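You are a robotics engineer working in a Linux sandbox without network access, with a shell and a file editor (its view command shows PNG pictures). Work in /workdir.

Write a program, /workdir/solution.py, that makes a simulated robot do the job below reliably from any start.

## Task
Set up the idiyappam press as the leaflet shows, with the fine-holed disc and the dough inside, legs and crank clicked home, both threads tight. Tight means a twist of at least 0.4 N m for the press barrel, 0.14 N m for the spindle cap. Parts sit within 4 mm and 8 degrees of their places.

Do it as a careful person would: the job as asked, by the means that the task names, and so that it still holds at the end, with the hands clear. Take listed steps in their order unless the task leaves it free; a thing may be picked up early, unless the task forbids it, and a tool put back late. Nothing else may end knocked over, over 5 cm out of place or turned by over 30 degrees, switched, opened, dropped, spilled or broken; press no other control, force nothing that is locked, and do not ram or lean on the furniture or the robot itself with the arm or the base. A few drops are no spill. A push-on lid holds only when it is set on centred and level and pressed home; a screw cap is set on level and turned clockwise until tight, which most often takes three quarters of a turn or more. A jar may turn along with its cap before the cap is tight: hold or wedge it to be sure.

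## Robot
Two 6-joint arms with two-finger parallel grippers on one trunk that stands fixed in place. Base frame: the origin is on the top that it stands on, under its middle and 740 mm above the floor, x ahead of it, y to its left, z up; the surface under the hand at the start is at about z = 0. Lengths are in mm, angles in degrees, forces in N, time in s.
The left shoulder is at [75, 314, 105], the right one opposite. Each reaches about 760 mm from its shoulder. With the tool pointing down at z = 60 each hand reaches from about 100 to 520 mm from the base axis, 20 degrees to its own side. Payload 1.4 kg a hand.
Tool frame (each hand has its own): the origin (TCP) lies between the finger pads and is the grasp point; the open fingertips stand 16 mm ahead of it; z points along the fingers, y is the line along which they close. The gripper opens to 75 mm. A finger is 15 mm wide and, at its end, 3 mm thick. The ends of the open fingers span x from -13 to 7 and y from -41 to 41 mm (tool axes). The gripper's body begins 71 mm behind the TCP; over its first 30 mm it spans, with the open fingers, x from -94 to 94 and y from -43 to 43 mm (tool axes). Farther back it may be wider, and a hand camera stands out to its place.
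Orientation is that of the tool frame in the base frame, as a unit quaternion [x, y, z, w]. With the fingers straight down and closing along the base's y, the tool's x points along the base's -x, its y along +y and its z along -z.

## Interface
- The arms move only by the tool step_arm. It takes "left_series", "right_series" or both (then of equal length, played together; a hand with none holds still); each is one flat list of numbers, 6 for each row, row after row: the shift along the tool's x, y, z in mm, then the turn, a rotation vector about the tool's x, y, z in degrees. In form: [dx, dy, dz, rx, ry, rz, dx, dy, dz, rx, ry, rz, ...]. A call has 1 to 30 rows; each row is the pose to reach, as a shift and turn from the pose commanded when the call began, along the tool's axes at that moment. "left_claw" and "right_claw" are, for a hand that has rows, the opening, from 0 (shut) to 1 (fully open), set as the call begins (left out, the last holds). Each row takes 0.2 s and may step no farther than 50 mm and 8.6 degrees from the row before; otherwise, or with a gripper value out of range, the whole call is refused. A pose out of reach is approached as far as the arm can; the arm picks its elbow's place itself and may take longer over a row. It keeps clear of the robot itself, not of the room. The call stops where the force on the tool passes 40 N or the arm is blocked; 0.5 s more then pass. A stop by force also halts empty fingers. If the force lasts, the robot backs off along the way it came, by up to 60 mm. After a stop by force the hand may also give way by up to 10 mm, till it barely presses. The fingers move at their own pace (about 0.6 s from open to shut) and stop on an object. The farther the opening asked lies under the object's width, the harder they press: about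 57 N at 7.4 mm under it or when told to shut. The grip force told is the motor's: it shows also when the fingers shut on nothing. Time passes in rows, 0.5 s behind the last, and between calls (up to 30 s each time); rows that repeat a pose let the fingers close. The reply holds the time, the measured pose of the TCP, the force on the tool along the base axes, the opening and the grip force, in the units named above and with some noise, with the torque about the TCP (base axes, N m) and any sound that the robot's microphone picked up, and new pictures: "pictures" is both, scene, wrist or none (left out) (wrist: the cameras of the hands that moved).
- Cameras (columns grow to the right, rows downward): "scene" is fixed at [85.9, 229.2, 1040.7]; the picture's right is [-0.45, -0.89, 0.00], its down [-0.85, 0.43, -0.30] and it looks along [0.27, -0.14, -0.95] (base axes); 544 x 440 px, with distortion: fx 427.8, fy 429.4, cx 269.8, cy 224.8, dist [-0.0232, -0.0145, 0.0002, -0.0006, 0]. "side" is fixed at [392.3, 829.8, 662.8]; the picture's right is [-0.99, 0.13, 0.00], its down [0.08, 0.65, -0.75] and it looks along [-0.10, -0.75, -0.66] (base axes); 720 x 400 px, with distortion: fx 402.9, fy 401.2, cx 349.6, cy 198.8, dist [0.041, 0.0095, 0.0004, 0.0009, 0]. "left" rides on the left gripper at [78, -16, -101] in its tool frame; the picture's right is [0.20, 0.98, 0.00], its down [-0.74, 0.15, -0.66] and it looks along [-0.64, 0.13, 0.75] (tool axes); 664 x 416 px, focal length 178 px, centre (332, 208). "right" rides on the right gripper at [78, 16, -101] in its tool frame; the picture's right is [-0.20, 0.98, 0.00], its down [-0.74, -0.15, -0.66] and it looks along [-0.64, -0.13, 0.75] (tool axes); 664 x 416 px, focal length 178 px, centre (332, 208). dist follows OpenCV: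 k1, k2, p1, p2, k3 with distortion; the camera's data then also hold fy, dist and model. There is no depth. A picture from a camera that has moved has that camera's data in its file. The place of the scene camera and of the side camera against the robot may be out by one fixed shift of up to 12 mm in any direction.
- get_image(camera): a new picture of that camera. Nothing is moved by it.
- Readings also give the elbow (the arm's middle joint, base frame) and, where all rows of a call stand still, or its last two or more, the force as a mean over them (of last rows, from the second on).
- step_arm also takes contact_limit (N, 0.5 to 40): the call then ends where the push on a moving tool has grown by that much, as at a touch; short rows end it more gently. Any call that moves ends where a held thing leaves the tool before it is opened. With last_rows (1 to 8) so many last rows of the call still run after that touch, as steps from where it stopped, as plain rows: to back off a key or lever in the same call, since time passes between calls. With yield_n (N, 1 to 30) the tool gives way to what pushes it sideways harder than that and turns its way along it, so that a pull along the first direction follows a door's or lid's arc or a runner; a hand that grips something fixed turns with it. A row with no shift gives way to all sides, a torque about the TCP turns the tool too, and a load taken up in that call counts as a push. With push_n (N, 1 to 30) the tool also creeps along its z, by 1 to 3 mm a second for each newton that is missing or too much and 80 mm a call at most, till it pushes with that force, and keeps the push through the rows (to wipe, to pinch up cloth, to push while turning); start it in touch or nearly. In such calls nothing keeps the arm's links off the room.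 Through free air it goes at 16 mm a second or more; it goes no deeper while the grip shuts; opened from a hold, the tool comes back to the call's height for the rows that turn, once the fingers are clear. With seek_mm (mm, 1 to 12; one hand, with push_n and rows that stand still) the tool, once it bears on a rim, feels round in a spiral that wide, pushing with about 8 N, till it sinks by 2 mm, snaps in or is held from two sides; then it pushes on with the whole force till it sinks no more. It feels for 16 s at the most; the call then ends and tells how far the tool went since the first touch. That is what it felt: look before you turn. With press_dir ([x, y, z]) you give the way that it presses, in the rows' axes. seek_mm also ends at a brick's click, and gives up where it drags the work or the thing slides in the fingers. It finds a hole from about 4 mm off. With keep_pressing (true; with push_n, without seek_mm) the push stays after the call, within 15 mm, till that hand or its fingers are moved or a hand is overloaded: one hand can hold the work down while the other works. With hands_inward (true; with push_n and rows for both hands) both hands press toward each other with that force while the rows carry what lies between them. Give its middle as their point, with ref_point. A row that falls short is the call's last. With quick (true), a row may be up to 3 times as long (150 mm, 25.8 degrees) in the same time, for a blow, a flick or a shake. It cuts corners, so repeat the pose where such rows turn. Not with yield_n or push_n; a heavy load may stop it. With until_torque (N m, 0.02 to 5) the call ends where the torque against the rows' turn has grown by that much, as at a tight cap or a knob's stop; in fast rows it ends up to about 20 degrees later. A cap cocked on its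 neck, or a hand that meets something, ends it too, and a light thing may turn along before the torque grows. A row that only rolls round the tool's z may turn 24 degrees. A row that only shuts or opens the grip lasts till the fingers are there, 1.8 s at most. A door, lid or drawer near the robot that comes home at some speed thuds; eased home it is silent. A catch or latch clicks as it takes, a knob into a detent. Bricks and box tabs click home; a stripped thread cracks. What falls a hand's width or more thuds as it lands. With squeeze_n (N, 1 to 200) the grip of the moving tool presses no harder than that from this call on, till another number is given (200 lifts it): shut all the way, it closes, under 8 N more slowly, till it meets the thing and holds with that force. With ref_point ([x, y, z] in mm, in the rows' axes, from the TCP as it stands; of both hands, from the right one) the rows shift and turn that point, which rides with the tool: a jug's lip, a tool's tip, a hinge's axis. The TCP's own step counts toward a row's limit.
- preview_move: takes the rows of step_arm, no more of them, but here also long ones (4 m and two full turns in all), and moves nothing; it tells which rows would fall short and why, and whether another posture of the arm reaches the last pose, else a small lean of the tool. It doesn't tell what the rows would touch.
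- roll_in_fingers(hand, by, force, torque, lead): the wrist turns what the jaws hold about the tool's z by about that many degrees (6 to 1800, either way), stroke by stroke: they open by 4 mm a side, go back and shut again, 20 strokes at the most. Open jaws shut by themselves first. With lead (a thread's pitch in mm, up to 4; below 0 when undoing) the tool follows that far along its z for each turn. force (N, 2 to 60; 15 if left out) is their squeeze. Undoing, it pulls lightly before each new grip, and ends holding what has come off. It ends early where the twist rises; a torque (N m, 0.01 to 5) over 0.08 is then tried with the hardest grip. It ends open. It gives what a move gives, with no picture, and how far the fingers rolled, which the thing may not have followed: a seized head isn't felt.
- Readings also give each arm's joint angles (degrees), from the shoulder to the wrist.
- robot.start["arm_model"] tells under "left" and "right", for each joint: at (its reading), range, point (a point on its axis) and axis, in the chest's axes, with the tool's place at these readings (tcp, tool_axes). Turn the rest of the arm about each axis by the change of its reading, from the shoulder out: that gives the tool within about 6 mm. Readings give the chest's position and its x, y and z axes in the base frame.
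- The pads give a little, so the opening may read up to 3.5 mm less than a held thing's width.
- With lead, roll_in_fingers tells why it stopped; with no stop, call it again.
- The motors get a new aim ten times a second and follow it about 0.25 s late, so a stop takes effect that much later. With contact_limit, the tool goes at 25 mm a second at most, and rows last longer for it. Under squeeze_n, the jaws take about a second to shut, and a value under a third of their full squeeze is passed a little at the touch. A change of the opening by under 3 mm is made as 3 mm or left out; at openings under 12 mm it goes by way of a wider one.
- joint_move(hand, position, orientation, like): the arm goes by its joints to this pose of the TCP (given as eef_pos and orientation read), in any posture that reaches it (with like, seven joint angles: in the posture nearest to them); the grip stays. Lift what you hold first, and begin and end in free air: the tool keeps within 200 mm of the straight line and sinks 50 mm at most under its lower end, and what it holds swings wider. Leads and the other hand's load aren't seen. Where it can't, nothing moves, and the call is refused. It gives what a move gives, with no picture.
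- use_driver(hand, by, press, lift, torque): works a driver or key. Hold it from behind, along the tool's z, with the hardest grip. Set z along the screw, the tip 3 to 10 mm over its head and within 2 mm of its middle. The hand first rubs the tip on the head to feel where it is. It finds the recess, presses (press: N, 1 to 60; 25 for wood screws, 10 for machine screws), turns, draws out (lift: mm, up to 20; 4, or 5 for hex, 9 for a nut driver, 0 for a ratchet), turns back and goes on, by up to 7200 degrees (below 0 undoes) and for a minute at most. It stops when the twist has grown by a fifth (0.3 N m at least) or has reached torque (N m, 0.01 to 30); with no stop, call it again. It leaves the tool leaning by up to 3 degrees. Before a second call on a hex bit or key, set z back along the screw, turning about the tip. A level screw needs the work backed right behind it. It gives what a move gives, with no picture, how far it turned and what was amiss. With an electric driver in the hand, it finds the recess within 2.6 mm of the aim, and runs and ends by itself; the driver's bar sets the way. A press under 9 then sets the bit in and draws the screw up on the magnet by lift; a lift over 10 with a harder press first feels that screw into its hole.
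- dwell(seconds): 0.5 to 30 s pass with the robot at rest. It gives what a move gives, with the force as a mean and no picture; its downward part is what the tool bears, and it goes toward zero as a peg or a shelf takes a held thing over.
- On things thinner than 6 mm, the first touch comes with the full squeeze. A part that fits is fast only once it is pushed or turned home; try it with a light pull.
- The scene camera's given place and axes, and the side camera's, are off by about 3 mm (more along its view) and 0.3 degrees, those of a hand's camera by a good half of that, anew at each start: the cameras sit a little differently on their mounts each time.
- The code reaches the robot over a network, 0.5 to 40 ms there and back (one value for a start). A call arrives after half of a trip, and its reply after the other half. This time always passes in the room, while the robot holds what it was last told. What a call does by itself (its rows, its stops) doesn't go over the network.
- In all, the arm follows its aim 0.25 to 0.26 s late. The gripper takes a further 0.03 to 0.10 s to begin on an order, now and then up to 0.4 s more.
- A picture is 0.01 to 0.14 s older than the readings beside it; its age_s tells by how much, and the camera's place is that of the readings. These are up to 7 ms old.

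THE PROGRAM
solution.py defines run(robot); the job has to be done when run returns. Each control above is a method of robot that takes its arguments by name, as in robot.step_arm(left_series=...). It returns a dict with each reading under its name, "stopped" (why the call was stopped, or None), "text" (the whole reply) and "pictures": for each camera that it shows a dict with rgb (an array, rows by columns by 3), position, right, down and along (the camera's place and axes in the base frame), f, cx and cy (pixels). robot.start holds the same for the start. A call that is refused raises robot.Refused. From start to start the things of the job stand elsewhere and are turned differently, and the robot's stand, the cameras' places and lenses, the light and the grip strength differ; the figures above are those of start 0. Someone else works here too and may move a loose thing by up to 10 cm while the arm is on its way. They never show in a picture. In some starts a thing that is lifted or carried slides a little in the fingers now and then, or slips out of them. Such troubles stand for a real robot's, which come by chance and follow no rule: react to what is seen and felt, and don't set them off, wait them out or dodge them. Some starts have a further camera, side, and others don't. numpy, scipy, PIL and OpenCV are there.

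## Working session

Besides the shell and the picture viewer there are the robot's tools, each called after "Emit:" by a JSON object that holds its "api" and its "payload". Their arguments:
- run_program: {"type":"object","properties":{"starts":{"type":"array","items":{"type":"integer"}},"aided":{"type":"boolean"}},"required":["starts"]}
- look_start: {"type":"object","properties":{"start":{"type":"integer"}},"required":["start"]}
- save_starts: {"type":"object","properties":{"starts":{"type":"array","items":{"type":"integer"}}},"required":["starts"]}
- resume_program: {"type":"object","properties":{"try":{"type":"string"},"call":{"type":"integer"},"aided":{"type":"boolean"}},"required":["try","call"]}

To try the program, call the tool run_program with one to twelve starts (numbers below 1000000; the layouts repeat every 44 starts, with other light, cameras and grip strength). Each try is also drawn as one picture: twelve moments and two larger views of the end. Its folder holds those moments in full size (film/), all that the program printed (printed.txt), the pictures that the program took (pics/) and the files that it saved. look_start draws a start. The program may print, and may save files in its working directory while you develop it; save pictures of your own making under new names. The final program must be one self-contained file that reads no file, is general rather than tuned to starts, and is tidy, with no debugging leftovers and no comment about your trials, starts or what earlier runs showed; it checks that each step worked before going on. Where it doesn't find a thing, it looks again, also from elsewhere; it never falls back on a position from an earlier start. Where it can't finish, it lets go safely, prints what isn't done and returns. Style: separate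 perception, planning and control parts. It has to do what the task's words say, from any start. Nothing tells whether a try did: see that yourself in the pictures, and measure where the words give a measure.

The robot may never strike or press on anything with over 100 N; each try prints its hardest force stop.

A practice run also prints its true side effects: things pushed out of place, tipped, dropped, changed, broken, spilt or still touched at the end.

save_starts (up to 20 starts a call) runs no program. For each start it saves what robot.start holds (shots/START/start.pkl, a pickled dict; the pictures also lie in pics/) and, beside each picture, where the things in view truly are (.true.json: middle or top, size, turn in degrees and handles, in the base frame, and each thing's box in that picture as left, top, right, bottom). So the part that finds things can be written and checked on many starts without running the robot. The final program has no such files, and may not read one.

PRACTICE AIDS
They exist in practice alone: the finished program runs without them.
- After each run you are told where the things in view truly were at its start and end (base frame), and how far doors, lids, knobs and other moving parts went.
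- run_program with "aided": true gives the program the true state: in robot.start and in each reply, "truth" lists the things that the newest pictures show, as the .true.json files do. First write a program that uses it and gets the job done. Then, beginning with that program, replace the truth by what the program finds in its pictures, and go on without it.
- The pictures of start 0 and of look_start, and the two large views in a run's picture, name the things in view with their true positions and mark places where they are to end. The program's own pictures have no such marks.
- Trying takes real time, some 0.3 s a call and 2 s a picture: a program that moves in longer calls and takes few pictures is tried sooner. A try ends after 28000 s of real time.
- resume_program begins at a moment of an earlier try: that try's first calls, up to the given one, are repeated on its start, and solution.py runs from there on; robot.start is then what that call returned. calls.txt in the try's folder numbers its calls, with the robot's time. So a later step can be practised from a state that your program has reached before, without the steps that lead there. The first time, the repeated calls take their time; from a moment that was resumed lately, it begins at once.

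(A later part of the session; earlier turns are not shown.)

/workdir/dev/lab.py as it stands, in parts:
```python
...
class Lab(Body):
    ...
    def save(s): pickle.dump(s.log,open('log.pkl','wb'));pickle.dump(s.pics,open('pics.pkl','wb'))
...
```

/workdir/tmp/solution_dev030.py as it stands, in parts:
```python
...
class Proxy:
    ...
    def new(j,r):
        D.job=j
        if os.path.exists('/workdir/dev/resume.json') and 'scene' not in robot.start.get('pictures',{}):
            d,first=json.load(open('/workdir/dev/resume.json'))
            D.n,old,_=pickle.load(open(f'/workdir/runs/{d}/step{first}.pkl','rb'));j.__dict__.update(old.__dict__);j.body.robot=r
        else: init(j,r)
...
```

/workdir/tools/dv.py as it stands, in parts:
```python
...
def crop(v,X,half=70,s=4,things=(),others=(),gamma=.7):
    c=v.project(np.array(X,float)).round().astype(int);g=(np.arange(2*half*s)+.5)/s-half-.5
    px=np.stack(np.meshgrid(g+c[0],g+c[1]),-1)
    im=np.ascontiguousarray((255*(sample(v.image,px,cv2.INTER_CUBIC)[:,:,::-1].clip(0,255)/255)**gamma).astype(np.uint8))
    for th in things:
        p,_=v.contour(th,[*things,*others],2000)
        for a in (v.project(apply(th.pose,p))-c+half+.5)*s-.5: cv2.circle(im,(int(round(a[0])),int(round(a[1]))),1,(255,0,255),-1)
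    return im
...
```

```bash
cd /workdir; export OMP_NUM_THREADS=1; ls runs/057_start954/pics | grep png | sed -n '/^4[6-9]/p;/^5[0-9]/p' | tr '\n' ' '; cat tmp/jb.py | head -60; cat src/s50_bench.py
```

```text
463_left.png 466_left.png 477_left.png 479_left.png 483_left.png 489_left.png 492_left.png 500_left.png 504_left.png 509_left.png 515_left.png 518_left.png 525_left.png 530_left.png 532_left.png 534_left.png 537_left.png 539_left.png 542_left.png 547_right.png 549_right.png 551_right.png 553_right.png 556_right.png 558_right.png 560_scene.png 562_left.png 567_left.png 569_left.png 571_left.png 574_left.png 576_left.png 578_left.png 581_left.png 585_right.png 588_right.png 590_right.png 592_right.png 595_right.png 597_right.png import sys;sys.path.insert(0,'/workdir/tools')
from dv import *
import core
class U(pickle.Unpickler):
    def find_class(s,mod,name):
        return getattr(core,name) if hasattr(core,name) and not mod.startswith(('numpy','collections','builtins')) else super().find_class(mod,name)
def load(f): return U(open(f,'rb')).load()
def calls(d):
    f=open(f'/workdir/runs/{d}/rec.pkl','rb');R={}
    while True:
        try: n,name,kw,r=pickle.load(f)
        except EOFError: return R
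        R[n]=(name,kw,r)
def can(r,h):
    sg=1 if h=='right' else -1
    return (np.array(r[h+'_joint angles'])[[0,1,3,4,5,6]]-(0,0,90,0,90,0))*(sg,1,1,1,sg,sg)
def true_bench(s,P,arms=('left','right')):
    """a job with the true things of a saved start"""
    T={}
    for f in glob.glob(f'/workdir/shots/{s}/pics/*.true.json'):
        L=json.load(open(f));L=L if isinstance(L,list) else next(v for v in L.values() if isinstance(v,list))
        for t in L: T[t['name'],tuple(t['centre'])]=t
    S=pickle.load(open(f'/workdir/shots/{s}/start.pkl','rb'))
    class R: start=S
    j=Job(R);p=S['pictures']['scene'];v=View(p,Rig(camera_pose(p)));b=Bench(v,Thing('leaflet',P));th=from_truth(T.values())
    off=[t for t in th if t.kind=='board'][0].place-b.board.place
    for t in b.things: t.pose=shifted(t.pose,off)
    b.loose=[t for t in th if t.kind in KIT and (t.kind!='disc' or 'fine' in t.name)];b.spares=[t for t in th if t.kind=='disc' and 'fine' not in t.name]
    b.note_stands();j.bench=b;j.arms=[a for a in j.body.arms if has_room(a,b.leaflet)];j.leaflet=b.leaflet
    return j
# ======================================================================================
# Perception: what is known of the table, and keeping it up to date
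# ======================================================================================

class Setback(Exception):
    """Something did not go as meant; the step has to be looked at and tried again."""


# How many there are of each part, and the height of its foot as it is laid out on a tray.
KIT = {"bracket": (1, 4), "dish": (1, 4), "barrel": (1, 4), "cap": (1, 4), "disc": (3, 14),
       "piston": (1, 4), "dough": (1, 4), "crank": (1, 4), "leg": (3, 7)}
# What each part goes onto or into, in the leaflet's order.
HOSTS = {"leg": "board", "dish": "board", "bracket": "board", "disc": "bracket", "barrel": "bracket",
         "dough": "barrel", "piston": "barrel", "cap": "barrel", "crank": "cap"}
TRAY_FLOOR, BOARD_TOP = 4.0, 20.0
PRESS_PLAY = (1.5, 1.5, 0, 0, 0, 2)          # how far the press may shift and turn between two pictures
FOUND = 0.4                                  # match over several views from which a thing counts as found
SEEN = 0.3                                   # match in one view from which a thing counts as still there
GLIMPSED = 0.17                              # the same for a thing that is half hidden
INSIDE = {"dough": GLIMPSED, "disc": 0.38}   # the same for the parts that sit deep in the press
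FINE_HOLES = 0.19                            # coarseness below which a disc is the fine-holed one


class Bench:
    """The trays, the press as far as it is built (the board first), and the loose parts."""

    def __init__(self, scene, leaflet):
        self.leaflet, self.first_scene = leaflet, scene
        self.table = grid(((-400, -600), (20, 600)), 20.0, leaflet.pose)
        scene.rig.learn_table([scene], self.table)
        places = grid(((-380, -400), (-40, 400)), 4.0, leaflet.pose)
        quality, board = best_first(standing([scene], "board", places, [], 3))[0]
        if quality < FOUND:
            raise Setback("the board is not in sight")
        square = yaw_of(leaflet.pose) - 90
        board.pose = upright(board.place, square + wrap(yaw_of(board.pose) - square, 120))
        self.press, self.loose, self.spares = [board], [], []
        self.trays = find_trays([scene], self.frame)
        self.holes = sorted(LEG_SPOTS, key=lambda spot: -apply(board.pose, spot) @ self.frame[:3, 0])
        self.stands = []                   # the wooden blocks on which the legs and the discs are laid out
        self.doubted = set()               # things that were once thought to have been moved
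        self.misses = []                   # poses of the tool in which a grasp has failed
        fit([scene], self.things, [on_table(thing, 5, 2) for thing in self.things], (3, 2), [scene.rig])

    @property
    def board(self):
        return self.press[0]

    @property
    def frame(self):
        """At the board, with x toward the wall."""
        return upright(self.board.place, yaw_of(self.leaflet.pose))

    @property
    def things(self):
        return self.trays + self.press + self.loose + self.spares

    def fitted(self, kind):
        return [thing for thing in self.press if thing.kind == kind]

    def without(self, *things):
        return [thing for thing in self.things if thing not in things]

    def on_board(self, thing):
        return norm((thing.place - self.board.place)[:2]) < 80

    def on_stand(self, thing):
        return thing.place[2] > TRAY_FLOOR + 6 and any(norm((thing.place - stand.place)[:2]) < 10
                                                      for stand in self.stands)

    def area(self, border, step):
        """Places over the trays and the board, and over a border round them."""
        points = np.vstack([thing.skin() for thing in (*self.trays, self.board)])
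        points = apply(inverse(self.frame), points)[:, :2]
        return grid((points.min(0) - border, points.max(0) + border), step, self.frame)

    def goal(self, kind):
        """The pose that the next part of a kind is to have; of the legs, the farthest goes first."""
        place = self.fitted(HOSTS[kind])[0].place
        if kind == "leg":
            place = next(hole for hole in apply(self.board.pose, self.holes)
                         if all(norm(leg.place - hole) > LEG_CIRCLE for leg in self.fitted(kind)))
        return upright((*place[:2], HANDLING[kind].home), yaw_of(self.board.pose) + 13 * (kind == "barrel"))

    def seat_of(self, part):
        """The pose of a part when it has been let go in its place."""
        how = HANDLING[part.kind]
        height = how.let_go if part.kind in THREADS else how.home
        return upright((*self.goal(part.kind)[:2, 3], height), yaw_of(part.pose))

    def seated(self, kind):
        """A part of a kind as it would sit if it had fallen into its place."""
        return Thing(kind, self.seat_of(Thing(kind, self.board.pose)))

    def obstacles(self, *left_out):
        """All that stands on the table; a missing part may be sitting in the press."""
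        unseen = [self.seated(kind) for kind, host in HOSTS.items()
                  if self.missing(kind) and self.fitted(host)]
        return self.without(*left_out) + self.stands + unseen

    def seat(self, part):
        part.pose = self.seat_of(part)
        self.loose = [thing for thing in self.loose if thing is not part]
        self.press.append(part)

    # ---- the whole table, from many views ----

    def calibrate(self, rig, views, scene):
        """Finds a first estimate of an arm's errors from the outlines of the trays and the board."""
        rig.learn_table(views, self.table[sample(scene.map("pale"), scene.project(self.table)) > 128])
        marks = self.trays + [self.board]

        def trial(guess):
            rig.errors = guess.copy()
            for view in views:
                view.jitter[:] = 0
                view.update()
            fit(views, marks, [], (60, 45, 30, 20, 12), [rig], jitter=0.3)
            fit(views, marks, [], (8, 5, 3), [rig], jitter=1.0)
            return np.median([match(views, mark) for mark in marks])

        tried = []
        for guess in [np.zeros(18), *np.random.default_rng(0).normal(size=(10, 18)) * rig.spread * 0.7]:
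            tried.append((trial(guess), guess))
            if tried[-1][0] > FOUND + 0.1:
                return
        if trial(best_first(tried)[0][1]) < FOUND:
            raise Setback("a hand's pictures do not agree with the scene camera's")

    def find_trays_again(self, views):
        """Refits the trays, and searches for them anew unless the views bear both out."""
        if min(fit_tray(views, tray, self.things) for tray in self.trays) < FOUND:
            self.trays = find_trays(views, self.frame)

    def find_leaflet_again(self, views):
        places = grid(((100, -120), (300, 120)), 6.0, self.frame)
        self.leaflet = find_leaflet(views, places, [yaw_of(self.frame)], self.things)[1]

    def adjust(self, views, reaches, rigs=()):
        """Fits all things, and the errors of some rigs, to all views at once."""
        freedoms = [on_table(thing, 4, 2) for thing in self.without(*self.press)]
        fit(views, self.things, freedoms + [Freedom(self.press, (4, 4, 0, 0, 0, 2))], reaches, rigs,
            jitter=1.0 if rigs else 2.0)

    def missing(self, kind):
        return KIT[kind][0] - sum(thing.kind == kind for thing in self.things)

    def floors(self, step):
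        """Places where a stray part may be: on the table, on a tray, on the board or the legs' stand."""
        places = self.area(100, step) * (1, 1, 0)
        high = [self.board] + [stand for stand in self.stands if stand.kind == "leg stand"]
        for thing in self.trays + high:
            hull = thing.shape.solids[0].hull
            local = apply(inverse(thing.pose), places) * (1, 1, 0) + hull.centre * UP
            places[hull.distance(local) < 0, 2] = BOARD_TOP if thing in high else TRAY_FLOOR
        return [places[places[:, 2] == height] for height in (0, TRAY_FLOOR, BOARD_TOP)]

    def bare_spots(self):
        """Places on the table and on the trays that are in plain sight."""
        spots, back = np.vstack(self.floors(34.0)[:2]), inverse(self.frame)
        right, left = (apply(back, tray.place)[1] for tray in self.trays)
        along, across, _ = apply(back, spots).T
        return spots[(across > right - 30) & (across < left + 30) & (along > -240) & (spots[:, 0] > 140)]

    def note_stands(self):
        """Takes it that each leg and each disc lies on a stand, set square on its tray."""
        for thing in self.things:
            if f"{thing.kind} stand" in SHAPES:
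                tray = min(self.trays, key=lambda tray: norm(tray.place - thing.place))
                square = upright(thing.place * (1, 1, 0), yaw_of(tray.pose))
                self.stands.append(Thing(f"{thing.kind} stand", square))

    def find_kit(self, views, floors=(), doubt=0.0, guesses=()):
        """Searches for the missing parts: as they are laid out, as guessed and, on floors, as dropped."""
        for kind in filter(self.missing, KIT):
            count, trays = self.missing(kind) + 2, self.area(20, 4.0) + KIT[kind][1] * UP
            found = standing(views, kind, trays, self.things, count)
            found += [(match(views, thing, self.things), thing) for thing in guesses if thing.kind == kind]
            found += [(quality - doubt, thing) for places in floors
                      for quality, thing in dropped(views, kind, places, self.things, count)]
            for quality, thing in best_first(found):
                if (quality > FOUND and self.missing(kind)
                        and not any(map(thing.overlaps, self.loose + self.spares))):
                    (self.spares if kind == "disc" else self.loose).append(thing)

    def choose_disc(self, views):
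        """Picks the fine-holed disc out of the spares, unless it is known already."""
        if self.spares and all(thing.kind != "disc" for thing in self.loose + self.press):
            holes = {disc: coarseness(views, disc, self.things) for disc in self.spares}
            finest = min(holes, key=holes.get)
            if holes[finest] < FINE_HOLES:
                self.spares.remove(finest)
                self.loose.append(finest)

    def take_stock(self, views, scene):
        """Checks everything against new views, and searches for what is no longer where it was."""
        fit(views, self.things, [], (6, 4), jitter=2.0)
        self.find_trays_again(views)
        self.adjust(views, (3, 2))
        if match(views, self.board, self.things) < SEEN:
            found = standing(views, "board", grid(((-130, -130), (130, 130)), 4.0, self.frame), [], 3)
            self.find_press(views, best_first(found)[0][1].place, range(-180, 180, 10))
        gone = [thing for thing in self.things if match(views, thing, self.things) < FOUND]
        unsure = [thing for thing in self.loose if lean_of(thing.pose) > 2]
        self.loose = [thing for thing in self.loose if thing not in gone + unsure]
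        self.spares = [thing for thing in self.spares if thing not in gone]
        floors = self.floors(4.0)
        self.find_kit(views, [changed(self.first_scene, scene, places) for places in floors], 0.08, unsure)
        self.find_kit(views, floors, 0.18)
        self.adjust(views, (2, 1.5))
        self.choose_disc(views)

    # ---- close up, from one view ----

    def sight(self, view, subjects, spread, held=()):
        """Refits some things and, by what stands around, the view; tells how well they match."""
        landmarks = [thing for thing in self.without(*subjects, *held)
                     if thing.kind == "tray" or norm((thing.place - view.eye)[:2]) < 300]

        def trial(reaches):
            fit([view], subjects + landmarks, [Freedom(subjects, spread)], reaches, others=held, jitter=3.0)
            return max(match([view], thing, [*self.things, *held]) for thing in subjects)

        return best_fit([view], subjects, trial, ((4, 2.5, 1.5), (8, 5, 3, 1.5)), enough=0.45)

    def sight_part(self, view, part):
        if self.sight(view, [part], (2, 2, 0.3, 0, 0, 3 * (part.fallen or part.shape.period > 0))) < SEEN:
            raise Setback(f"the {part.kind} is not where it was")

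    def sight_press(self, view, held=()):
        if self.sight(view, self.press, PRESS_PLAY, held) < SEEN:
            raise Setback("the press is not where it was")

    def sight_neighbours(self, view, part):
        """Checks that nothing in plain sight near a part has been moved."""
        for thing in set(self.loose + self.spares) - self.doubted - {part}:
            if (norm(thing.place - part.place) < 200
                    and view.visible(thing.skin(), self.without(thing)).all()
                    and match([view], thing, self.things) < GLIMPSED):
                self.doubted.add(thing)
                raise Setback(f"the {thing.kind} has been moved")

    def find_press(self, views, centre, turns):
        """Fits the press anew about a centre, from several guesses of how far it has turned."""
        def trial(turn):
            motion = upright((*centre[:2], 0), turn) @ pose(-self.board.place * (1, 1, 0))
            for thing in self.press:
                thing.pose = motion @ thing.pose
            fit(views, self.press, [Freedom(self.press, (3, 3, 0, 0, 0, 4))], (6, 4, 2.5))
            return sum(match(views, thing, self.things) for thing in self.press)

        best_fit(views, self.press, trial, turns)

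    def sight_screwed(self, view, part, centre):
        """Finds the press again after screwing, which may have dragged it round a little."""
        yaw = yaw_of(part.pose)
        self.find_press([view], centre, range(0, -30, -4))
        self.sight_press(view)
        part.pose = upright(part.place, yaw)
        self.sight_part(view, part)

    def sight_fitted(self, view, part, turns=(0,)):
        """Refits a part that sits in the press, and tells how well it matches."""
        flat = part.kind == "dish"
        spread = (2, 2, 0, 0, 0, 0) if flat else (2, 2, 2, 2, 2, 4 * bool(part.shape.period))
        shifts = [np.zeros(3)] + flat * [polar(4, angle) for angle in range(0, 360, 60)]

        def trial(start):
            part.pose = part.pose @ upright(*start)
            fit([view], [part], [Freedom([part], spread)], (4, 2.5, 1.5), others=self.press)
            return match([view], part, self.press)

        quality = best_fit([view], [part], trial, itertools.product(shifts, turns))
        return quality if part.kind != "disc" or all_brass(view, part, self.press) else 0.0

    def confirm(self, view, part):
        """Checks the part that was seated last; one that has not clicked must show in its place."""
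        self.press.remove(part)
        self.sight(view, self.press, PRESS_PLAY, [part])
        seen = Thing(part.kind, self.seat_of(part))
        quality = self.sight_fitted(view, seen)
        off = norm((seen.place - self.seat_of(part)[:3, 3])[:2]) > 2.8
        if quality < INSIDE.get(part.kind, FOUND) and part.kind not in CLICKING:
            raise Setback(f"the {part.kind} does not show in its place")
        if off and part.kind == "dish":
            self.loose.append(seen)
            raise Setback("the dish sits off its place")
        self.seat(part)
        if quality > SEEN and not off and part.kind != "leg":
            part.pose = upright((*seen.place[:2], part.place[2]), yaw_of(seen.pose))

    def find_inside(self, view, kind):
        """Tells whether a part has fallen into its place; one that has to click is still loose there."""
        part = self.seated(kind)
        turns = np.arange(0, part.shape.period or 1, 15)
        if self.sight_fitted(view, part, turns) < INSIDE.get(kind, FOUND):
            return False
        if kind in CLICKING:
            part.pose = upright(part.place, yaw_of(part.pose))
            self.loose.append(part)
        else:
            self.seat(part)
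            self.confirm(view, part)
        return True


def sight_held(view, kind, grip, doubt):
    """Fits a part in the fingers as it was taken, and as it may have slid or swung since.

    A slide must show the more clearly the longer it is, and by a margin unless the grip is in doubt.
    Gives the match and the part's pose in the tool's frame.
    """
    part = Thing("squeezed dough" if kind == "dough" else kind, grip)
    frame = upright(apply(view.tool, TIP), heading_of(view.tool))
    by_wall = np.array([0.8, 0.4, 0.5, 2.6, 1.5, 1.0]) * bool(HANDLING[kind].offset)

    def refit(sink, swing, spread, reach):
        part.pose = frame @ pose(-sink * UP, rot([0, swing, 0])) @ inverse(frame) @ view.tool @ grip
        fit([view], [part], [Freedom([part], spread + by_wall, frame)], (reach, 2, 1.5))
        return match([view], part), inverse(view.tool) @ part.pose

    def merit(entry):
        return entry[0] - 0.008 * norm(apply(entry[1] @ inverse(grip), TIP) - TIP)

    steady = refit(0, 0, (0.6, 0.3, 0.5, 0.4, 1, 0.5), 2.5)
    slid = max((refit(sink, swing, (1.2, 0.3, 1.5, 0.4, 2, 2.5), 4)
                for sink in (1, 4, 7, 11) for swing in (0, -5, 5, -11, 11)), key=merit)
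    quality, fitted = slid if merit(slid) > steady[0] + (0.0 if doubt else 0.03) else steady
    if kind == "disc":                         # its lean hardly shows, and does not matter
        fitted[:3, :3] = grip[:3, :3]
    return quality, fitted
```

```bash
cd /workdir; export OMP_NUM_THREADS=1; python - <<'E'
from PIL import Image, ImageDraw
names=['500_left','504_left','509_left','515_left','518_left','525_left']
W,H=664,416
im=Image.new('RGB',(3*560,2*440))
for i,n in enumerate(names):
    p=Image.open(f'runs/057_start954/pics/{n}.png').convert('RGB').crop((192,130,472,350)).resize((560,440),Image.LANCZOS)
    ImageDraw.Draw(p).text((4,4),n,fill=(255,0,0))
    im.paste(p,((i%3)*560,(i//3)*440))
im.save('tmp/a.png')
E
cat src/s40_search.py | sed -n 1,200p
```

```text
# ======================================================================================
# Perception: searching the table for things
# ======================================================================================

def grid(area, step, frame=np.eye(4)):
    """Places on the table between two corners, which are given in a frame."""
    (x0, y0), (x1, y1) = area
    return apply(frame, np.mgrid[x0:x1:step, y0:y1:step, 0:1].reshape(3, -1).T)


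def likeness(views, shape, slack, stance, places):
    """A quick measure of how well a shape shows when shifted to each of some places near together."""
    turn, places = stance[:3, :3], places + stance[:3, 3]
    frame = pose(places.mean(0), turn)
    sums, counts = np.zeros((2, 2, len(places)))
    for view in views:
        if not view.inside(view.project(frame[:3, 3]), -60):
            continue
        points, tangents, source = view.outline(shape, frame)
        if not len(points):
            continue
        keep = thinned(source, 48 // len(set(source)))
        points, tangents = points[keep] @ turn.T, tangents[keep] @ turn.T
        normals = view.normals(points + frame[:3, 3], tangents)[1]
        directions = np.rint(bearing(normals.T) / 180 * View.DIRECTIONS).astype(int) % View.DIRECTIONS
        probes = [(0, view.edge_maps(slack), directions, points)]
        probes += [(1, view.map(solid.colour)[None], 0, solid.surface(8) @ turn.T)
                   for solid in shape.solids if solid.colour]
        for cue, maps, channels, offsets in probes:
            values, seen = view.look_up(maps, channels, places[:, None] + offsets)
            sums[cue] += values.mean(1)
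            counts[cue] += seen.mean(1)
    edges, colours = sums / (counts + 0.3)
    return edges * (0.3 + 0.7 * colours)


def rim_contrast(views, stance, places):
    """A quick measure of how well a tray's rim parts dark from light at each of some places."""
    tray = SHAPES["tray"].solids[0]
    core, normal = tray.outline(20.0)
    rims = [apply(stance, core + normal * (tray.radius + out) + 6 * UP) for out in (-7, 7)]
    total = 0.0
    for view in views:
        (inner, _), (outer, seen) = (view.look_up(view.map("dark")[None], 0, places[:, None] + rim)
                                     for rim in rims)
        total += (inner * (1 - outer) * seen).mean(1)
    return total


def scan(measure, stances, places, count):
    """The poses that are best by a measure, no two of them at the same spot."""
    if not len(places):
        return []
    cells = np.unique((places[:, :2] - places[0, :2]) // 110 @ (1, 100), return_inverse=True)[1]
    scores = np.zeros((len(stances), len(places)))
    for (i, stance), cell in itertools.product(enumerate(stances), range(cells.max() + 1)):
        scores[i, cells == cell] = measure(stance, places[cells == cell])
    poses = []
    for _ in range(count):
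        i, j = np.unravel_index(scores.argmax(), scores.shape)
        poses.append(shifted(stances[i], places[j]))
        scores[:, norm(places - places[j]) < 15] = 0
    return poses


def yaws(period, step):
    return [upright((0, 0, 0), yaw) for yaw in np.arange(0, period or 1, step)]


def vacant(places, things):
    """The places on which none of the things stands."""
    hulls = [item for thing in things for item in thing.hulls()]
    for (hull, frame), rise in itertools.product(hulls, (6, 12)):
        places = places[hull.distance(apply(inverse(frame), places + rise * UP)) > 3]
    return places


def changed(before, after, places):
    """The places near which two views of a fixed camera differ."""
    old, new = (np.log(cv2.GaussianBlur(view.image, (0, 0), 0.8) + 10) for view in (before, after))
    share = cv2.blur((abs(new - old).max(-1) > 0.2).astype(np.float32), (9, 9))
    return places[sample(share, after.project(places + 6 * UP)) > 0.15]


def standing(views, kind, places, others, count):
    """Things of a kind that may stand upright at some places, with how well each matches."""
    shape, found = SHAPES[kind], []
    core, axis = shape.core()
    measure = functools.partial(likeness, views, core, 1)
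    for spot in scan(measure, yaws(0, 1), vacant(places, others) - axis, count):
        poses = [turn_about(apply(spot, axis), rotvec(turn)) @ spot for turn in yaws(shape.period, 6)]
        thing = Thing(kind, max(poses, key=lambda p: likeness(views, shape, 1, p, np.zeros((1, 3)))[0]))
        fit(views, [thing], [on_table(thing, 4, 6)], (3, 2), others=others)
        found.append((match(views, thing, others), thing))
    return found


def lying(views, kind, places, others, count):
    """Things of a kind that may have fallen over at some places, with how well each matches."""
    fall, found = FALLS[kind], []
    stances = [resting(kind, yaw, fall.lean + prop, roll)
               for yaw, prop, roll in itertools.product(range(0, 360, 12), fall.props, fall.rolls)]
    measure = functools.partial(likeness, views, Thing(kind, stances[0]).shape, 2)
    for spot in scan(measure, stances, vacant(places, others), count):
        thing = Thing(kind, spot)
        fit(views, [thing], [on_table(thing, 6, 8)], (5, 3, 2), others=others)
        found.append((match(views, thing, others), thing))
    return found


def aslant(views, level, others, leans):
    """A thing refitted with its lean set free, from some guesses of that, and how well it matches."""
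    thing, middle = Thing(level.kind, level.pose), level.skin().mean(0)

    def trial(lean):
        thing.pose = shifted(turn_about(middle, lean) @ thing.pose, 0.3 * norm(lean) * UP)
        freedom = Freedom([thing], (5, 5, 5, 10, 10, 6), pose(middle))
        fit(views, [thing], [freedom], (8, 5, 3, 2), others=others)
        return match(views, thing, others)

    return best_fit(views, [thing], trial, [np.zeros(3), *leans]), thing


def dropped(views, kind, places, others, count):
    """Things of a kind that may have landed at some places in any way, also aslant on an edge."""
    found = lying(views, kind, places, others, count + 2) if kind in FALLS else []
    found += standing(views, kind, places, others, count)
    for quality, level in found[:]:
        leans = [polar(14, angle) for angle in range(0, 360, 60) if quality > 0.25 and not level.fallen]
        better, thing = aslant(views, level, others, leans)
        if better > quality + 0.1 and norm(rotvec(thing.pose @ inverse(level.pose))) > 3:
            found.append((better, thing))
    faint = 0.14 * (kind == "leg")         # a lying leg mirrors what it lies on
    return [(quality + faint * thing.fallen, thing) for quality, thing in found]


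def best_first(found):
    return sorted(found, key=lambda entry: -entry[0])


def fit_tray(views, tray, others=()):
    """Fits a tray as it lies and, as it is nearly square, crosswise in each corner; gives the match."""
    def trial(turn):
        tray.pose = tray.pose @ turn
        fit(views, [tray], [on_table(tray, 10, 5)], (5, 3, 2), others=others)
        return match(views, tray, others)

    crosswise = [upright((x, y, 0), 90) for x, y in box_corners(15, 15)]
    return best_fit(views, [tray], trial, [np.eye(4), *crosswise])


def find_leaflet(views, places, turns, others=()):
    """The leaflet, whose x runs from the middle of its foot to the wall, and how well it matches."""
    measure, found = functools.partial(likeness, views, SHAPES["leaflet"], 2), []
    for spot in scan(measure, [upright((0, 0, 0), turn) for turn in turns], places, 3):
        leaflet = Thing("leaflet", spot)
        fit(views, [leaflet], [on_table(leaflet, 8, 2)], (4, 3, 2), others=others)
        found.append((match(views, leaflet, others), leaflet))
    return best_first(found)[0]


def find_trays(views, frame):
    """The two trays on either side of a frame, in the order of its y."""
    places, trays = grid(((-120, -450), (120, 450)), 10.0, frame), []
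    for _ in range(2):
        spots = scan(functools.partial(rim_contrast, views), yaws(180, 4), places, 2)
        trays.append(max((Thing("tray", spot) for spot in spots), key=lambda tray: fit_tray(views, tray)))
        places = places[norm(places - trays[-1].place) > 260]
    return sorted(trays, key=lambda tray: tray.place @ frame[:3, 1])


def all_brass(view, disc, others):
    """Whether brass shows all over a disc's face; past one that sits aslant, the dish shows."""
    face = apply(disc.pose, [polar(radius, angle, 4) for radius in (3, 8, 13, 17)
                             for angle in range(0, 360, 20)])
    brass = sample(view.map("yellow"), view.project(face))[view.visible(face, set(others) - {disc})]
    return len(brass) > 0 and brass.mean() > 0.9 * 255


def coarseness(views, disc, others):
    """How dark the darkest hole in a disc's face is beside the brass: fine holes hardly show."""
    spots = np.mgrid[-26:26, -26:26, 4:5].reshape(3, -1).T
    face, points = norm(spots[:, :2]) < 17, apply(disc.pose, spots)
    brush, depths = cv2.getStructuringElement(cv2.MORPH_ELLIPSE, (17, 17)), []
    for view in sorted(views, key=lambda view: norm(view.eye - disc.place) ** 2 / view.eye[2]):
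        if len(depths) < 3 and view.visible(points[face], set(others) - {disc}).all():
            light = sample(view.image, view.project(points))[:, :2].mean(1)
            light = cv2.GaussianBlur(light.reshape(52, 52), (0, 0), 1.0)
            brass = cv2.morphologyEx(light, cv2.MORPH_CLOSE, brush)
            depths.append(1 - (light / (brass + 1)).ravel()[face].min())
    return np.mean(depths) if depths else 1.0
```

View /workdir/tmp/a.png

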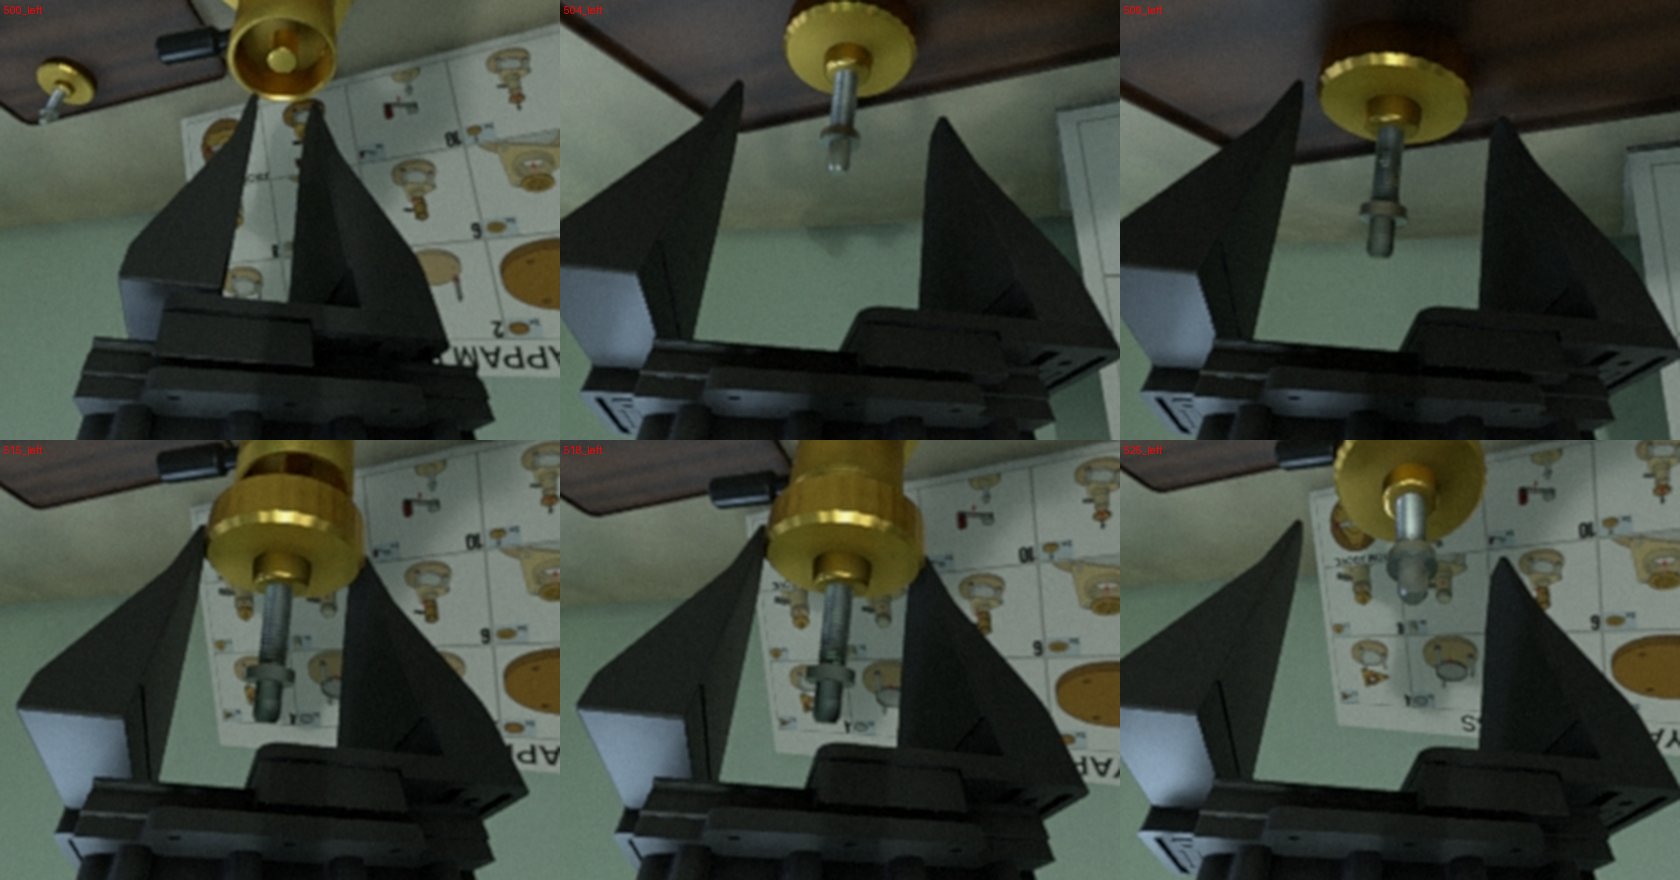

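```bash
cd /workdir; ls runs/057_start954/ runs/057_start954/film; sed -n 576,625p runs/057_start954/calls.txt | tr '\n' ';' | cut -c1-1500; echo; cat runs/057_start954/pics/518_left.json | head -c 900; echo; grep -n "HANDLING = " -A22 src/*.py | cut -c1-170; grep -n "class Handling" -A22 src/*.py | cut -c1-170; grep -n "^THREADS\|^UNGUIDED\|^CLICKING\|^ABOVE_ENTRY" -A2 src/*.py | cut -c1-170; grep -n '"cap"' src/s20_models.py | cut -c1-200
```

```text
runs/057_start954/:
calls.txt
film
film.png
pics
printed.txt
solution.py

runs/057_start954/film:
00_0s.png
01_50s.png
02_97s.png
03_190s.png
04_307s.png
05_426s.png
06_650s.png
07_834s.png
08_1008s.png
09_1184s.png
10_1370s.png
11_1592s.png
576 1035.7 s step_arm;577 1035.7 s get_image;578 1042.7 s step_arm;579 1043.8 s step_arm;580 1050.0 s step_arm;581 1050.1 s get_image;582 1052.7 s step_arm;583 1052.7 s get_image;584 1055.5 s step_arm;585 1055.5 s get_image;586 1058.9 s step_arm;587 1059.0 s get_image;588 1061.6 s step_arm;589 1061.6 s get_image;590 1067.1 s step_arm;591 1068.4 s step_arm;592 1068.4 s get_image;593 1071.2 s step_arm;594 1071.2 s get_image;595 1074.0 s step_arm;596 1075.5 s step_arm;597 1075.5 s get_image;598 1082.4 s step_arm;599 1083.1 s step_arm;600 1083.1 s get_image;601 1118.0 s step_arm;602 1118.1 s get_image;603 1120.4 s step_arm;604 1127.0 s step_arm;605 1131.3 s step_arm;606 1131.3 s get_image;607 1133.9 s step_arm;608 1133.9 s get_image;609 1136.5 s step_arm;610 1136.6 s get_image;611 1143.2 s step_arm;612 1143.3 s get_image;613 1147.0 s step_arm;614 1148.3 s step_arm;615 1148.3 s get_image;616 1155.2 s step_arm;617 1156.4 s step_arm;618 1162.6 s step_arm;619 1162.7 s get_image;620 1165.3 s step_arm;621 1165.3 s get_image;622 1168.1 s step_arm;623 1168.1 s get_image;624 1170.9 s step_arm;625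 1170.9 s get_image;

{"position": [211.6, 191.9, 266.1], "right": [0.3038, 0.9435, -0.1323], "down": [0.358, 0.0157, 0.9336], "along": [0.8829, -0.331, -0.333], "f": 177.5, "cx": 332.0, "cy": 208.0, "age_s": 0.043}
src/s20_models.py:255:HANDLING = {
src/s20_models.py-256-    "leg": Handling(68, 13, 40, 36, 0.10, 20, 15, 7, 7, push=20),
src/s20_models.py-257-    "dish": Handling(14, 2.5, 25, 14, 0.06, 101, 32, 20, 20, push=3, offset=48, flare=9),
src/s20_models.py-258-    "bracket": Handling(16, 57.3, 75, 75, 0.40, 101, 96, 90, 90, push=8),
src/s20_models.py-259-    "disc": Handling(5, 45.6, 62, 58, 0.05, 113, 119, 114.5, 95),
src/s20_models.py-260-    "barrel": Handling(72, 47, 68, 68, 0.30, 111, 108, 105, 99, push=12),
src/s20_models.py-261-    "dough": Handling(46, 31.5, 55, 48, 0.07, 179, 160, 149, 99, squeeze=4),
src/s20_models.py-262-    "piston": Handling(19, 12, 30, 20, 0.13, 179, 174, 164, 153, push=6),
src/s20_models.py-263-    "cap": Handling(11.5, 57.3, 75, 75, 0.20, 179, 178, 175, 169, push=8),
src/s20_models.py-264-    "crank": Handling(13, 20.5, 42, 40, 0.06, 239, 234, 227, 227, push=27),
src/s20_models.py-265-}
src/s20_models.py-266-LEG_PIN = collections.namedtuple("Pin", "height width")(83.0, 10.0)    # of its root, over the leg's foot
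src/s20_models.py-267-CLICKING = ("leg", "crank")
src/s20_models.py-268-UNGUIDED = {"dish": 4.0, "disc": 1.6}      # parts that nothing centres, and how far off they may be let go
src/s20_models.py-269-
src/s20_models.py-270-Thread = collections.namedtuple("Thread", "twist push")    # N m to be felt; N that hold the press still
src/s20_models.py-271-THREADS = {"barrel": Thread(0.46, 18.0), "cap": Thread(0.25, 8.0)}
src/s20_models.py-272-PITCH = 2.0
src/s20_models.py-273-
src/s20_models.py-274-
src/s20_models.py-275-@dataclass(frozen=True)
src/s20_models.py-276-class Fall:
src/s20_models.py-277-    """How a part lies when it has fallen over, and how it is gripped to be stood up."""
src/s20_models.py:237:class Handling:
src/s20_models.py-238-    """How a part is gripped, and the heights of its foot over the table as it goes in."""
src/s20_models.py-239-
src/s20_models.py-240-    height: float              # of the tool's tip over the foot
src/s20_models.py-241-    width: float               # between the shut fingers
src/s20_models.py-242-    opening: float             # of the fingers as they come
src/s20_models.py-243-    parting: float             # of the fingers as they leave
src/s20_models.py-244-    mass: float                # kg
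src/s20_models.py-245-    entry: float               # where it first meets the press
src/s20_models.py-246-    inside: float              # below which it is safe to let it go
src/s20_models.py-247-    let_go: float              # where the fingers part
src/s20_models.py-248-    home: float                # where it ends
src/s20_models.py-249-    push: int = 0              # the most that it is pushed with
src/s20_models.py-250-    squeeze: float = 200.0
src/s20_models.py-251-    offset: float = 0.0        # of the grip from the axis
src/s20_models.py-252-    flare: float = 0.0         # of the wall that is gripped
src/s20_models.py-253-
src/s20_models.py-254-
src/s20_models.py-255-HANDLING = {
src/s20_models.py-256-    "leg": Handling(68, 13, 40, 36, 0.10, 20, 15, 7, 7, push=20),
src/s20_models.py-257-    "dish": Handling(14, 2.5, 25, 14, 0.06, 101, 32, 20, 20, push=3, offset=48, flare=9),
src/s20_models.py-258-    "bracket": Handling(16, 57.3, 75, 75, 0.40, 101, 96, 90, 90, push=8),
src/s20_models.py-259-    "disc": Handling(5, 45.6, 62, 58, 0.05, 113, 119, 114.5, 95),
src/s20_models.py:267:CLICKING = ("leg", "crank")
src/s20_models.py:268:UNGUIDED = {"dish": 4.0, "disc": 1.6}      # parts that nothing centres, and how far off they may be let go
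src/s20_models.py-269-
src/s20_models.py-270-Thread = collections.namedtuple("Thread", "twist push")    # N m to be felt; N that hold the press still
src/s20_models.py:271:THREADS = {"barrel": Thread(0.46, 18.0), "cap": Thread(0.25, 8.0)}
src/s20_models.py-272-PITCH = 2.0
src/s20_models.py-273-
--
src/s60_plan.py:194:ABOVE_ENTRY = 15.0         # over the press before a part goes in
src/s60_plan.py-195-STROKE = 96.0              # of the hand as it screws
src/s60_plan.py-196-UNLIKE_LEAFLET = 20.0      # effort that it is worth to have a handle point as the leaflet shows
192:    "cap": Shape([Prism(29, 0, 14, "yellow", edges="top crease"),
263:    "cap": Handling(11.5, 57.3, 75, 75, 0.20, 179, 178, 175, 169, push=8),
271:THREADS = {"barrel": Thread(0.46, 18.0), "cap": Thread(0.25, 8.0)}
292:    "cap": Fall(114, 30, (9,), dict(opening=72)),
```

```bash
cd /workdir; cat src/s70_control.py
```

```text
# ======================================================================================
# Control
# ======================================================================================

class Stopped(Setback):
    """A move was refused, or ended before its last row."""


class Arm:
    """One arm: the aim given to its motors, their readings, and the true pose of its tool."""

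    OPENING = 75.0
    STIFFNESS = np.radians([80.0, 80.0, 80.0, 10.0, 10.0, 10.0])    # N m for each degree of lag
    FRICTION = np.array([0.24, 0.31, 0.43, 0.34, 0.3, 0.25])        # degrees of lag lost to friction
    LOADED = np.array([0.0, 0.05, 0.0, 0.0, 0.0, 0.0])              # and more for each N m borne
    ELBOW_STEP = 4.0                                                # degrees in a row, at the most
    STRETCHED = -40.0                                               # elbow angle that settles slowly

    def __init__(self, body, name):
        self.body, self.name = body, name
        self.sign = 1 if name == "right" else -1
        self.kinematics = Kinematics((60, -300 * self.sign, 105))
        start = body.robot.start
        self.read(start)
        self.aim = self.joints.copy()
        self.rig = Rig(inverse(self.kinematics.tool(self.joints)) @ camera_pose(start["pictures"][name]),
                       self.kinematics)
        self.held, self.grip = None, None      # the part in the fingers, and its pose in the tool's frame
        self.taken = None                      # that pose as it was at first
        self.how, self.source = None, None     # its handling, and the pose that it was taken from
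        self.adrift = True                     # whether the robot's aim may differ from the one kept here
        self.shut, self.squeeze = False, 200.0
        self.trim = np.zeros(6)                # joint errors that the last picture showed
        self.learnt = np.zeros((2, 6))         # further lag met in each way of each joint

    @property
    def load(self):
        return HANDLING[self.held.kind].mass if self.held else 0.0

    def read(self, reply):
        """Takes in a reply; the joint angles are sharpened by the reading of the tool's pose."""
        def value(key):
            return np.array(reply[f"{self.name}_{key}"], float)

        angles = value("joint angles")[[0, 1, 3, 4, 5, 6]] - (0, 0, 90, 0, 90, 0)
        angles *= (self.sign, 1, 1, 1, self.sign, self.sign)
        tool = self.kinematics.tool(angles)
        miss = np.r_[value("eef_pos") - tool[:3, 3],
                     rotvec(Rotation.from_quat(value("orientation")).as_matrix() @ tool[:3, :3].T)]
        weight = np.repeat([0.4, 0.8], 3)
        rows = self.kinematics.jacobian(angles, tool[:3, 3]) * weight[:, None]
        self.joints = angles + np.linalg.solve(rows.T @ rows + np.eye(6), rows.T @ (miss * weight))
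        self.gap = float(value("finger_gap"))
        self.force, self.torque = value("contact_force"), value("torque")

    def drag(self):
        """The way in which each motor pulls its link, from -1 to 1."""
        return np.tanh((self.aim - self.joints - self.lead(self.joints)) / 0.1)

    def links(self):
        """Joint angles as the links stand, before the rig's constant errors."""
        return self.joints + self.rig.bend(self.joints, self.drag(), self.load)

    @property
    def tool(self):
        return self.rig.chain(self.links() + self.trim)[2]

    def foot_height(self):
        """How high the foot of the held part is."""
        return (self.tool @ self.grip)[2, 3]

    def motors(self, tool):
        """Motor angles that bring the tool to a true pose."""
        q = self.kinematics.joints(inverse(self.rig.foot()) @ tool) - self.rig.errors[:6] - self.trim
        return q - self.rig.bend(q, 0.0, self.load)

    def rows(self, aims):
        back = inverse(self.kinematics.tool(self.aim))
        steps = [back @ self.kinematics.tool(q) for q in aims]
        return [float(x) for step in steps for x in (*step[:3, 3], *rotvec(step))]

    def play(self, aims, gap=None, **options):
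        """Sends the motors through a list of aims."""
        if gap is not None:
            self.shut = gap == 0
            options[f"{self.name}_claw"] = float(np.clip(gap / self.OPENING, 0, 1))
        aims = np.clip(aims, self.kinematics.LOW + 0.5, self.kinematics.HIGH - 0.5)
        for first in range(0, len(aims), 30):
            part = aims[first:first + 30]
            options[f"{self.name}_series"] = self.rows(part)
            reply = self.body.call("step_arm", **options)
            self.aim = part[-1]
            if "left the tool" in (reply["stopped"] or ""):
                self.held = None
            if reply["stopped"] or "out of reach" in reply["text"]:
                self.aim, self.adrift = self.joints.copy(), True
                raise Stopped(reply["stopped"] or "a pose was out of reach")

    def set_fingers(self, gap, squeeze=200.0):
        options = {"squeeze_n": squeeze} if squeeze != self.squeeze else {}
        self.squeeze = squeeze
        self.play([self.aim] * (9 if squeeze < 60 else 5), gap, **options)

    def anchor(self):
        """In free air, makes the robot's aim and the one kept here the same."""
        tool = self.kinematics.tool(self.aim)
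        self.body.call("joint_move", hand=self.name, position=tool[:3, 3].tolist(),
                       orientation=Rotation.from_matrix(tool[:3, :3]).as_quat().tolist())
        self.adrift = False

    def between(self, start, end, speed):
        """Aims from one to another, straight in the joints, no farther apart than speed (mm)."""
        tools = [self.kinematics.tool(start + (end - start) * share) for share in np.linspace(0, 1, 9)]
        steps = [inverse(a) @ b for a, b in zip(tools, tools[1:])]
        count = 8 * max(max(norm(step[:3, 3]) / speed, norm(rotvec(step)) / min(speed / 4, 7.5))
                        for step in steps)
        count = int(np.ceil(max(count, abs(end - start)[2] / self.ELBOW_STEP, 1)))
        return [start + (end - start) * (i + 1) / count for i in range(count)]

    def follow(self, corners, speed=35.0, rest=1, **options):
        """Moves through a list of motor angles."""
        aims = [self.aim]
        for corner in corners:
            aims += self.between(aims[-1], corner, speed)
        self.play(aims[1:] + aims[-1:] * rest, **options)

    def lead(self, q, point=(0, 0, 0), force=(0, 0, 0), torque=(0, 0, 0)):
        """By how much the aim must lead the motors to bear the load and to exert a wrench."""
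        points, axes, tool = self.rig.chain(q)
        weight = self.kinematics.gravity(q, self.load) - self.kinematics.gravity(q)
        push = np.cross(axes, apply(tool, point) - points) @ force / 1000
        return (push + axes @ torque - weight) / self.STIFFNESS

    def aim_for(self, tool, *wrench):
        q = self.motors(within_reach(self, tool))
        return q + self.lead(q, *wrench)

    def go(self, tools, speed=35.0, **options):
        """Moves through a list of true poses."""
        self.follow([self.aim_for(tool) for tool in tools], speed, **options)

    def approach(self, tool, point=TIP, speed=10.0, **options):
        """A short move to a true pose that allows for friction; a point of the tool is exact.

        The wrist joints jerk when they start, so small errors of theirs are left to the arm.
        """
        change = self.motors(within_reach(self, tool, point)) - self.motors(self.tool)
        spot = apply(self.kinematics.tool(self.joints), point)
        jacobian = self.kinematics.jacobian(self.joints, spot)[:3]
        left = change[3:] * (abs(change[3:]) < 0.6)
        change += np.r_[np.linalg.solve(jacobian[:, :3], jacobian[:, 3:] @ left), -left]
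        moving = np.r_[norm(jacobian.T[:3]) * abs(change[:3]) > 0.3, change[3:] != 0]
        way = np.sign(change)
        goal = self.joints + change + self.rig.PLAY * (way - self.drag())
        side = (way > 0).astype(int), np.arange(6)
        friction = self.FRICTION + self.LOADED * abs(self.kinematics.gravity(goal, self.load))
        aim = goal + self.lead(goal) + way * friction + self.learnt[side]
        self.follow([np.where(moving, aim, self.aim)], speed, **options)
        if abs(goal - self.joints)[moving].max(initial=0) < 1.0:
            self.learnt[side] = (self.learnt[side] + 0.3 * moving * (goal - self.joints)).clip(-0.5, 0.5)

    def settle(self, tool, point=TIP, slack=2.0):
        """Approaches a pose till a point of the tool is there or a little lower; gives its miss."""
        for _ in range(6):
            self.approach(tool, point)
            miss = apply(self.tool, point) - apply(tool, point)
            if norm(miss[:2]) < slack and -3.5 < miss[2] < 1.5:
                break
        return miss

    def press(self, tools, force, speed=12.0, **options):
        """Moves through true poses with a lead that presses down at the tip."""
        self.follow([self.aim_for(tool, TIP, -force * UP) for tool in tools], speed, **options)

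    def rise(self, height):
        lifts = np.linspace(0, height, 2 + int(height / 15))[1:]
        self.go([shifted(self.tool, lift * UP) for lift in lifts], 15.0)

    def grips(self, width):
        return abs(self.gap - width) <= min(5.0, 0.8 * width)

    def check_grip(self, kind, width):
        """Tells by the opening whether a part is still held; a leg may hang on by the pin at its top."""
        if kind == "leg" and self.gap < LEG_PIN.width:
            slide = LEG_PIN.height + TIP_DEPTH - self.how.height
            self.grip = self.taken = self.taken @ pose(-slide * UP)
            raise Setback("the leg has slid through the fingers")
        if not self.grips(width):
            raise Setback(f"the fingers do not hold the {kind}")

    def hold(self, part, how):
        """Notes how a part sits between the fingers that have shut on it, and lined it up."""
        if not part.shape.period and not part.fallen:
            part.pose = part.pose @ upright((0, 0, 0), heading_of(self.tool) - yaw_of(part.pose))
        grip = inverse(self.tool) @ part.pose
        if not how.offset:
            centre, axis = apply(grip, how.height * UP), grip[:3, 2]
            grip = turn_about(centre, np.degrees(np.cross(axis, axis * (1, 0, 1)))) @ grip
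            grip[1, 3] -= centre[1]
        self.held, self.how, self.grip, self.taken, self.source = part, how, grip, grip, part.pose

    def let_go(self, gap, ease_off=True):
        """Opens the fingers; if they come up against something, they are drawn up out of it first."""
        if ease_off:
            self.press([self.tool], 0.0)
        self.held = None
        self.set_fingers(gap, self.squeeze)
        if self.gap < min(gap, self.OPENING) - 5:
            self.set_fingers(max(self.gap - 3, 0), self.squeeze)
            self.rise(8)
            self.set_fingers(gap, self.squeeze)

    def view(self):
        """A new picture of the hand's camera; fitting it goes on to correct the arm's trim."""
        if self.joints[2] < self.STRETCHED:
            self.play([self.aim] * 4)
        view = View(self.body.picture(self.name), self.rig, self.links(), gripper_hulls(self.gap, grown=2))
        view.jitter = self.trim = self.trim.copy()
        view.update()
        return view


class TwistGauge:
    """Tells from an arm's torque readings (N m) how hard a thread resists."""

    def __init__(self, limit):
        self.limit, self.twist, self.passes = limit, 0.0, 0
        self.free = [0.12]                     # readings while the thread ran freely: the joints' friction

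    def read(self, torque):
        self.twist = torque - np.median(self.free)
        self.passes += 3 if self.twist > 1.2 * self.limit else self.twist > self.limit
        if not self.binding:
            self.free.append(torque)

    @property
    def binding(self):
        return self.twist > 0.13

    @property
    def tight(self):
        """Whether the twist has passed its limit three times, or once by far."""
        return self.passes >= 3


class Body:
    """The robot: both arms, the scene camera and the microphone."""

    def __init__(self, robot):
        self.robot, self.heard = robot, ""
        self.arms = [Arm(self, name) for name in ("left", "right")]
        self.scene_rig = Rig(camera_pose(robot.start["pictures"]["scene"]))

    def call(self, control, **arguments):
        try:
            reply = getattr(self.robot, control)(**arguments)
        except self.robot.Refused as refusal:
            raise Stopped(f"the robot refused a move: {refusal}") from None
        for arm in self.arms:
            arm.read(reply)
        self.heard += str(reply.get("heard") or "")
        return reply

    def picture(self, camera):
        return self.robot.get_image(camera=camera)["pictures"][camera]

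    def scene(self):
        return View(self.picture("scene"), self.scene_rig)
```

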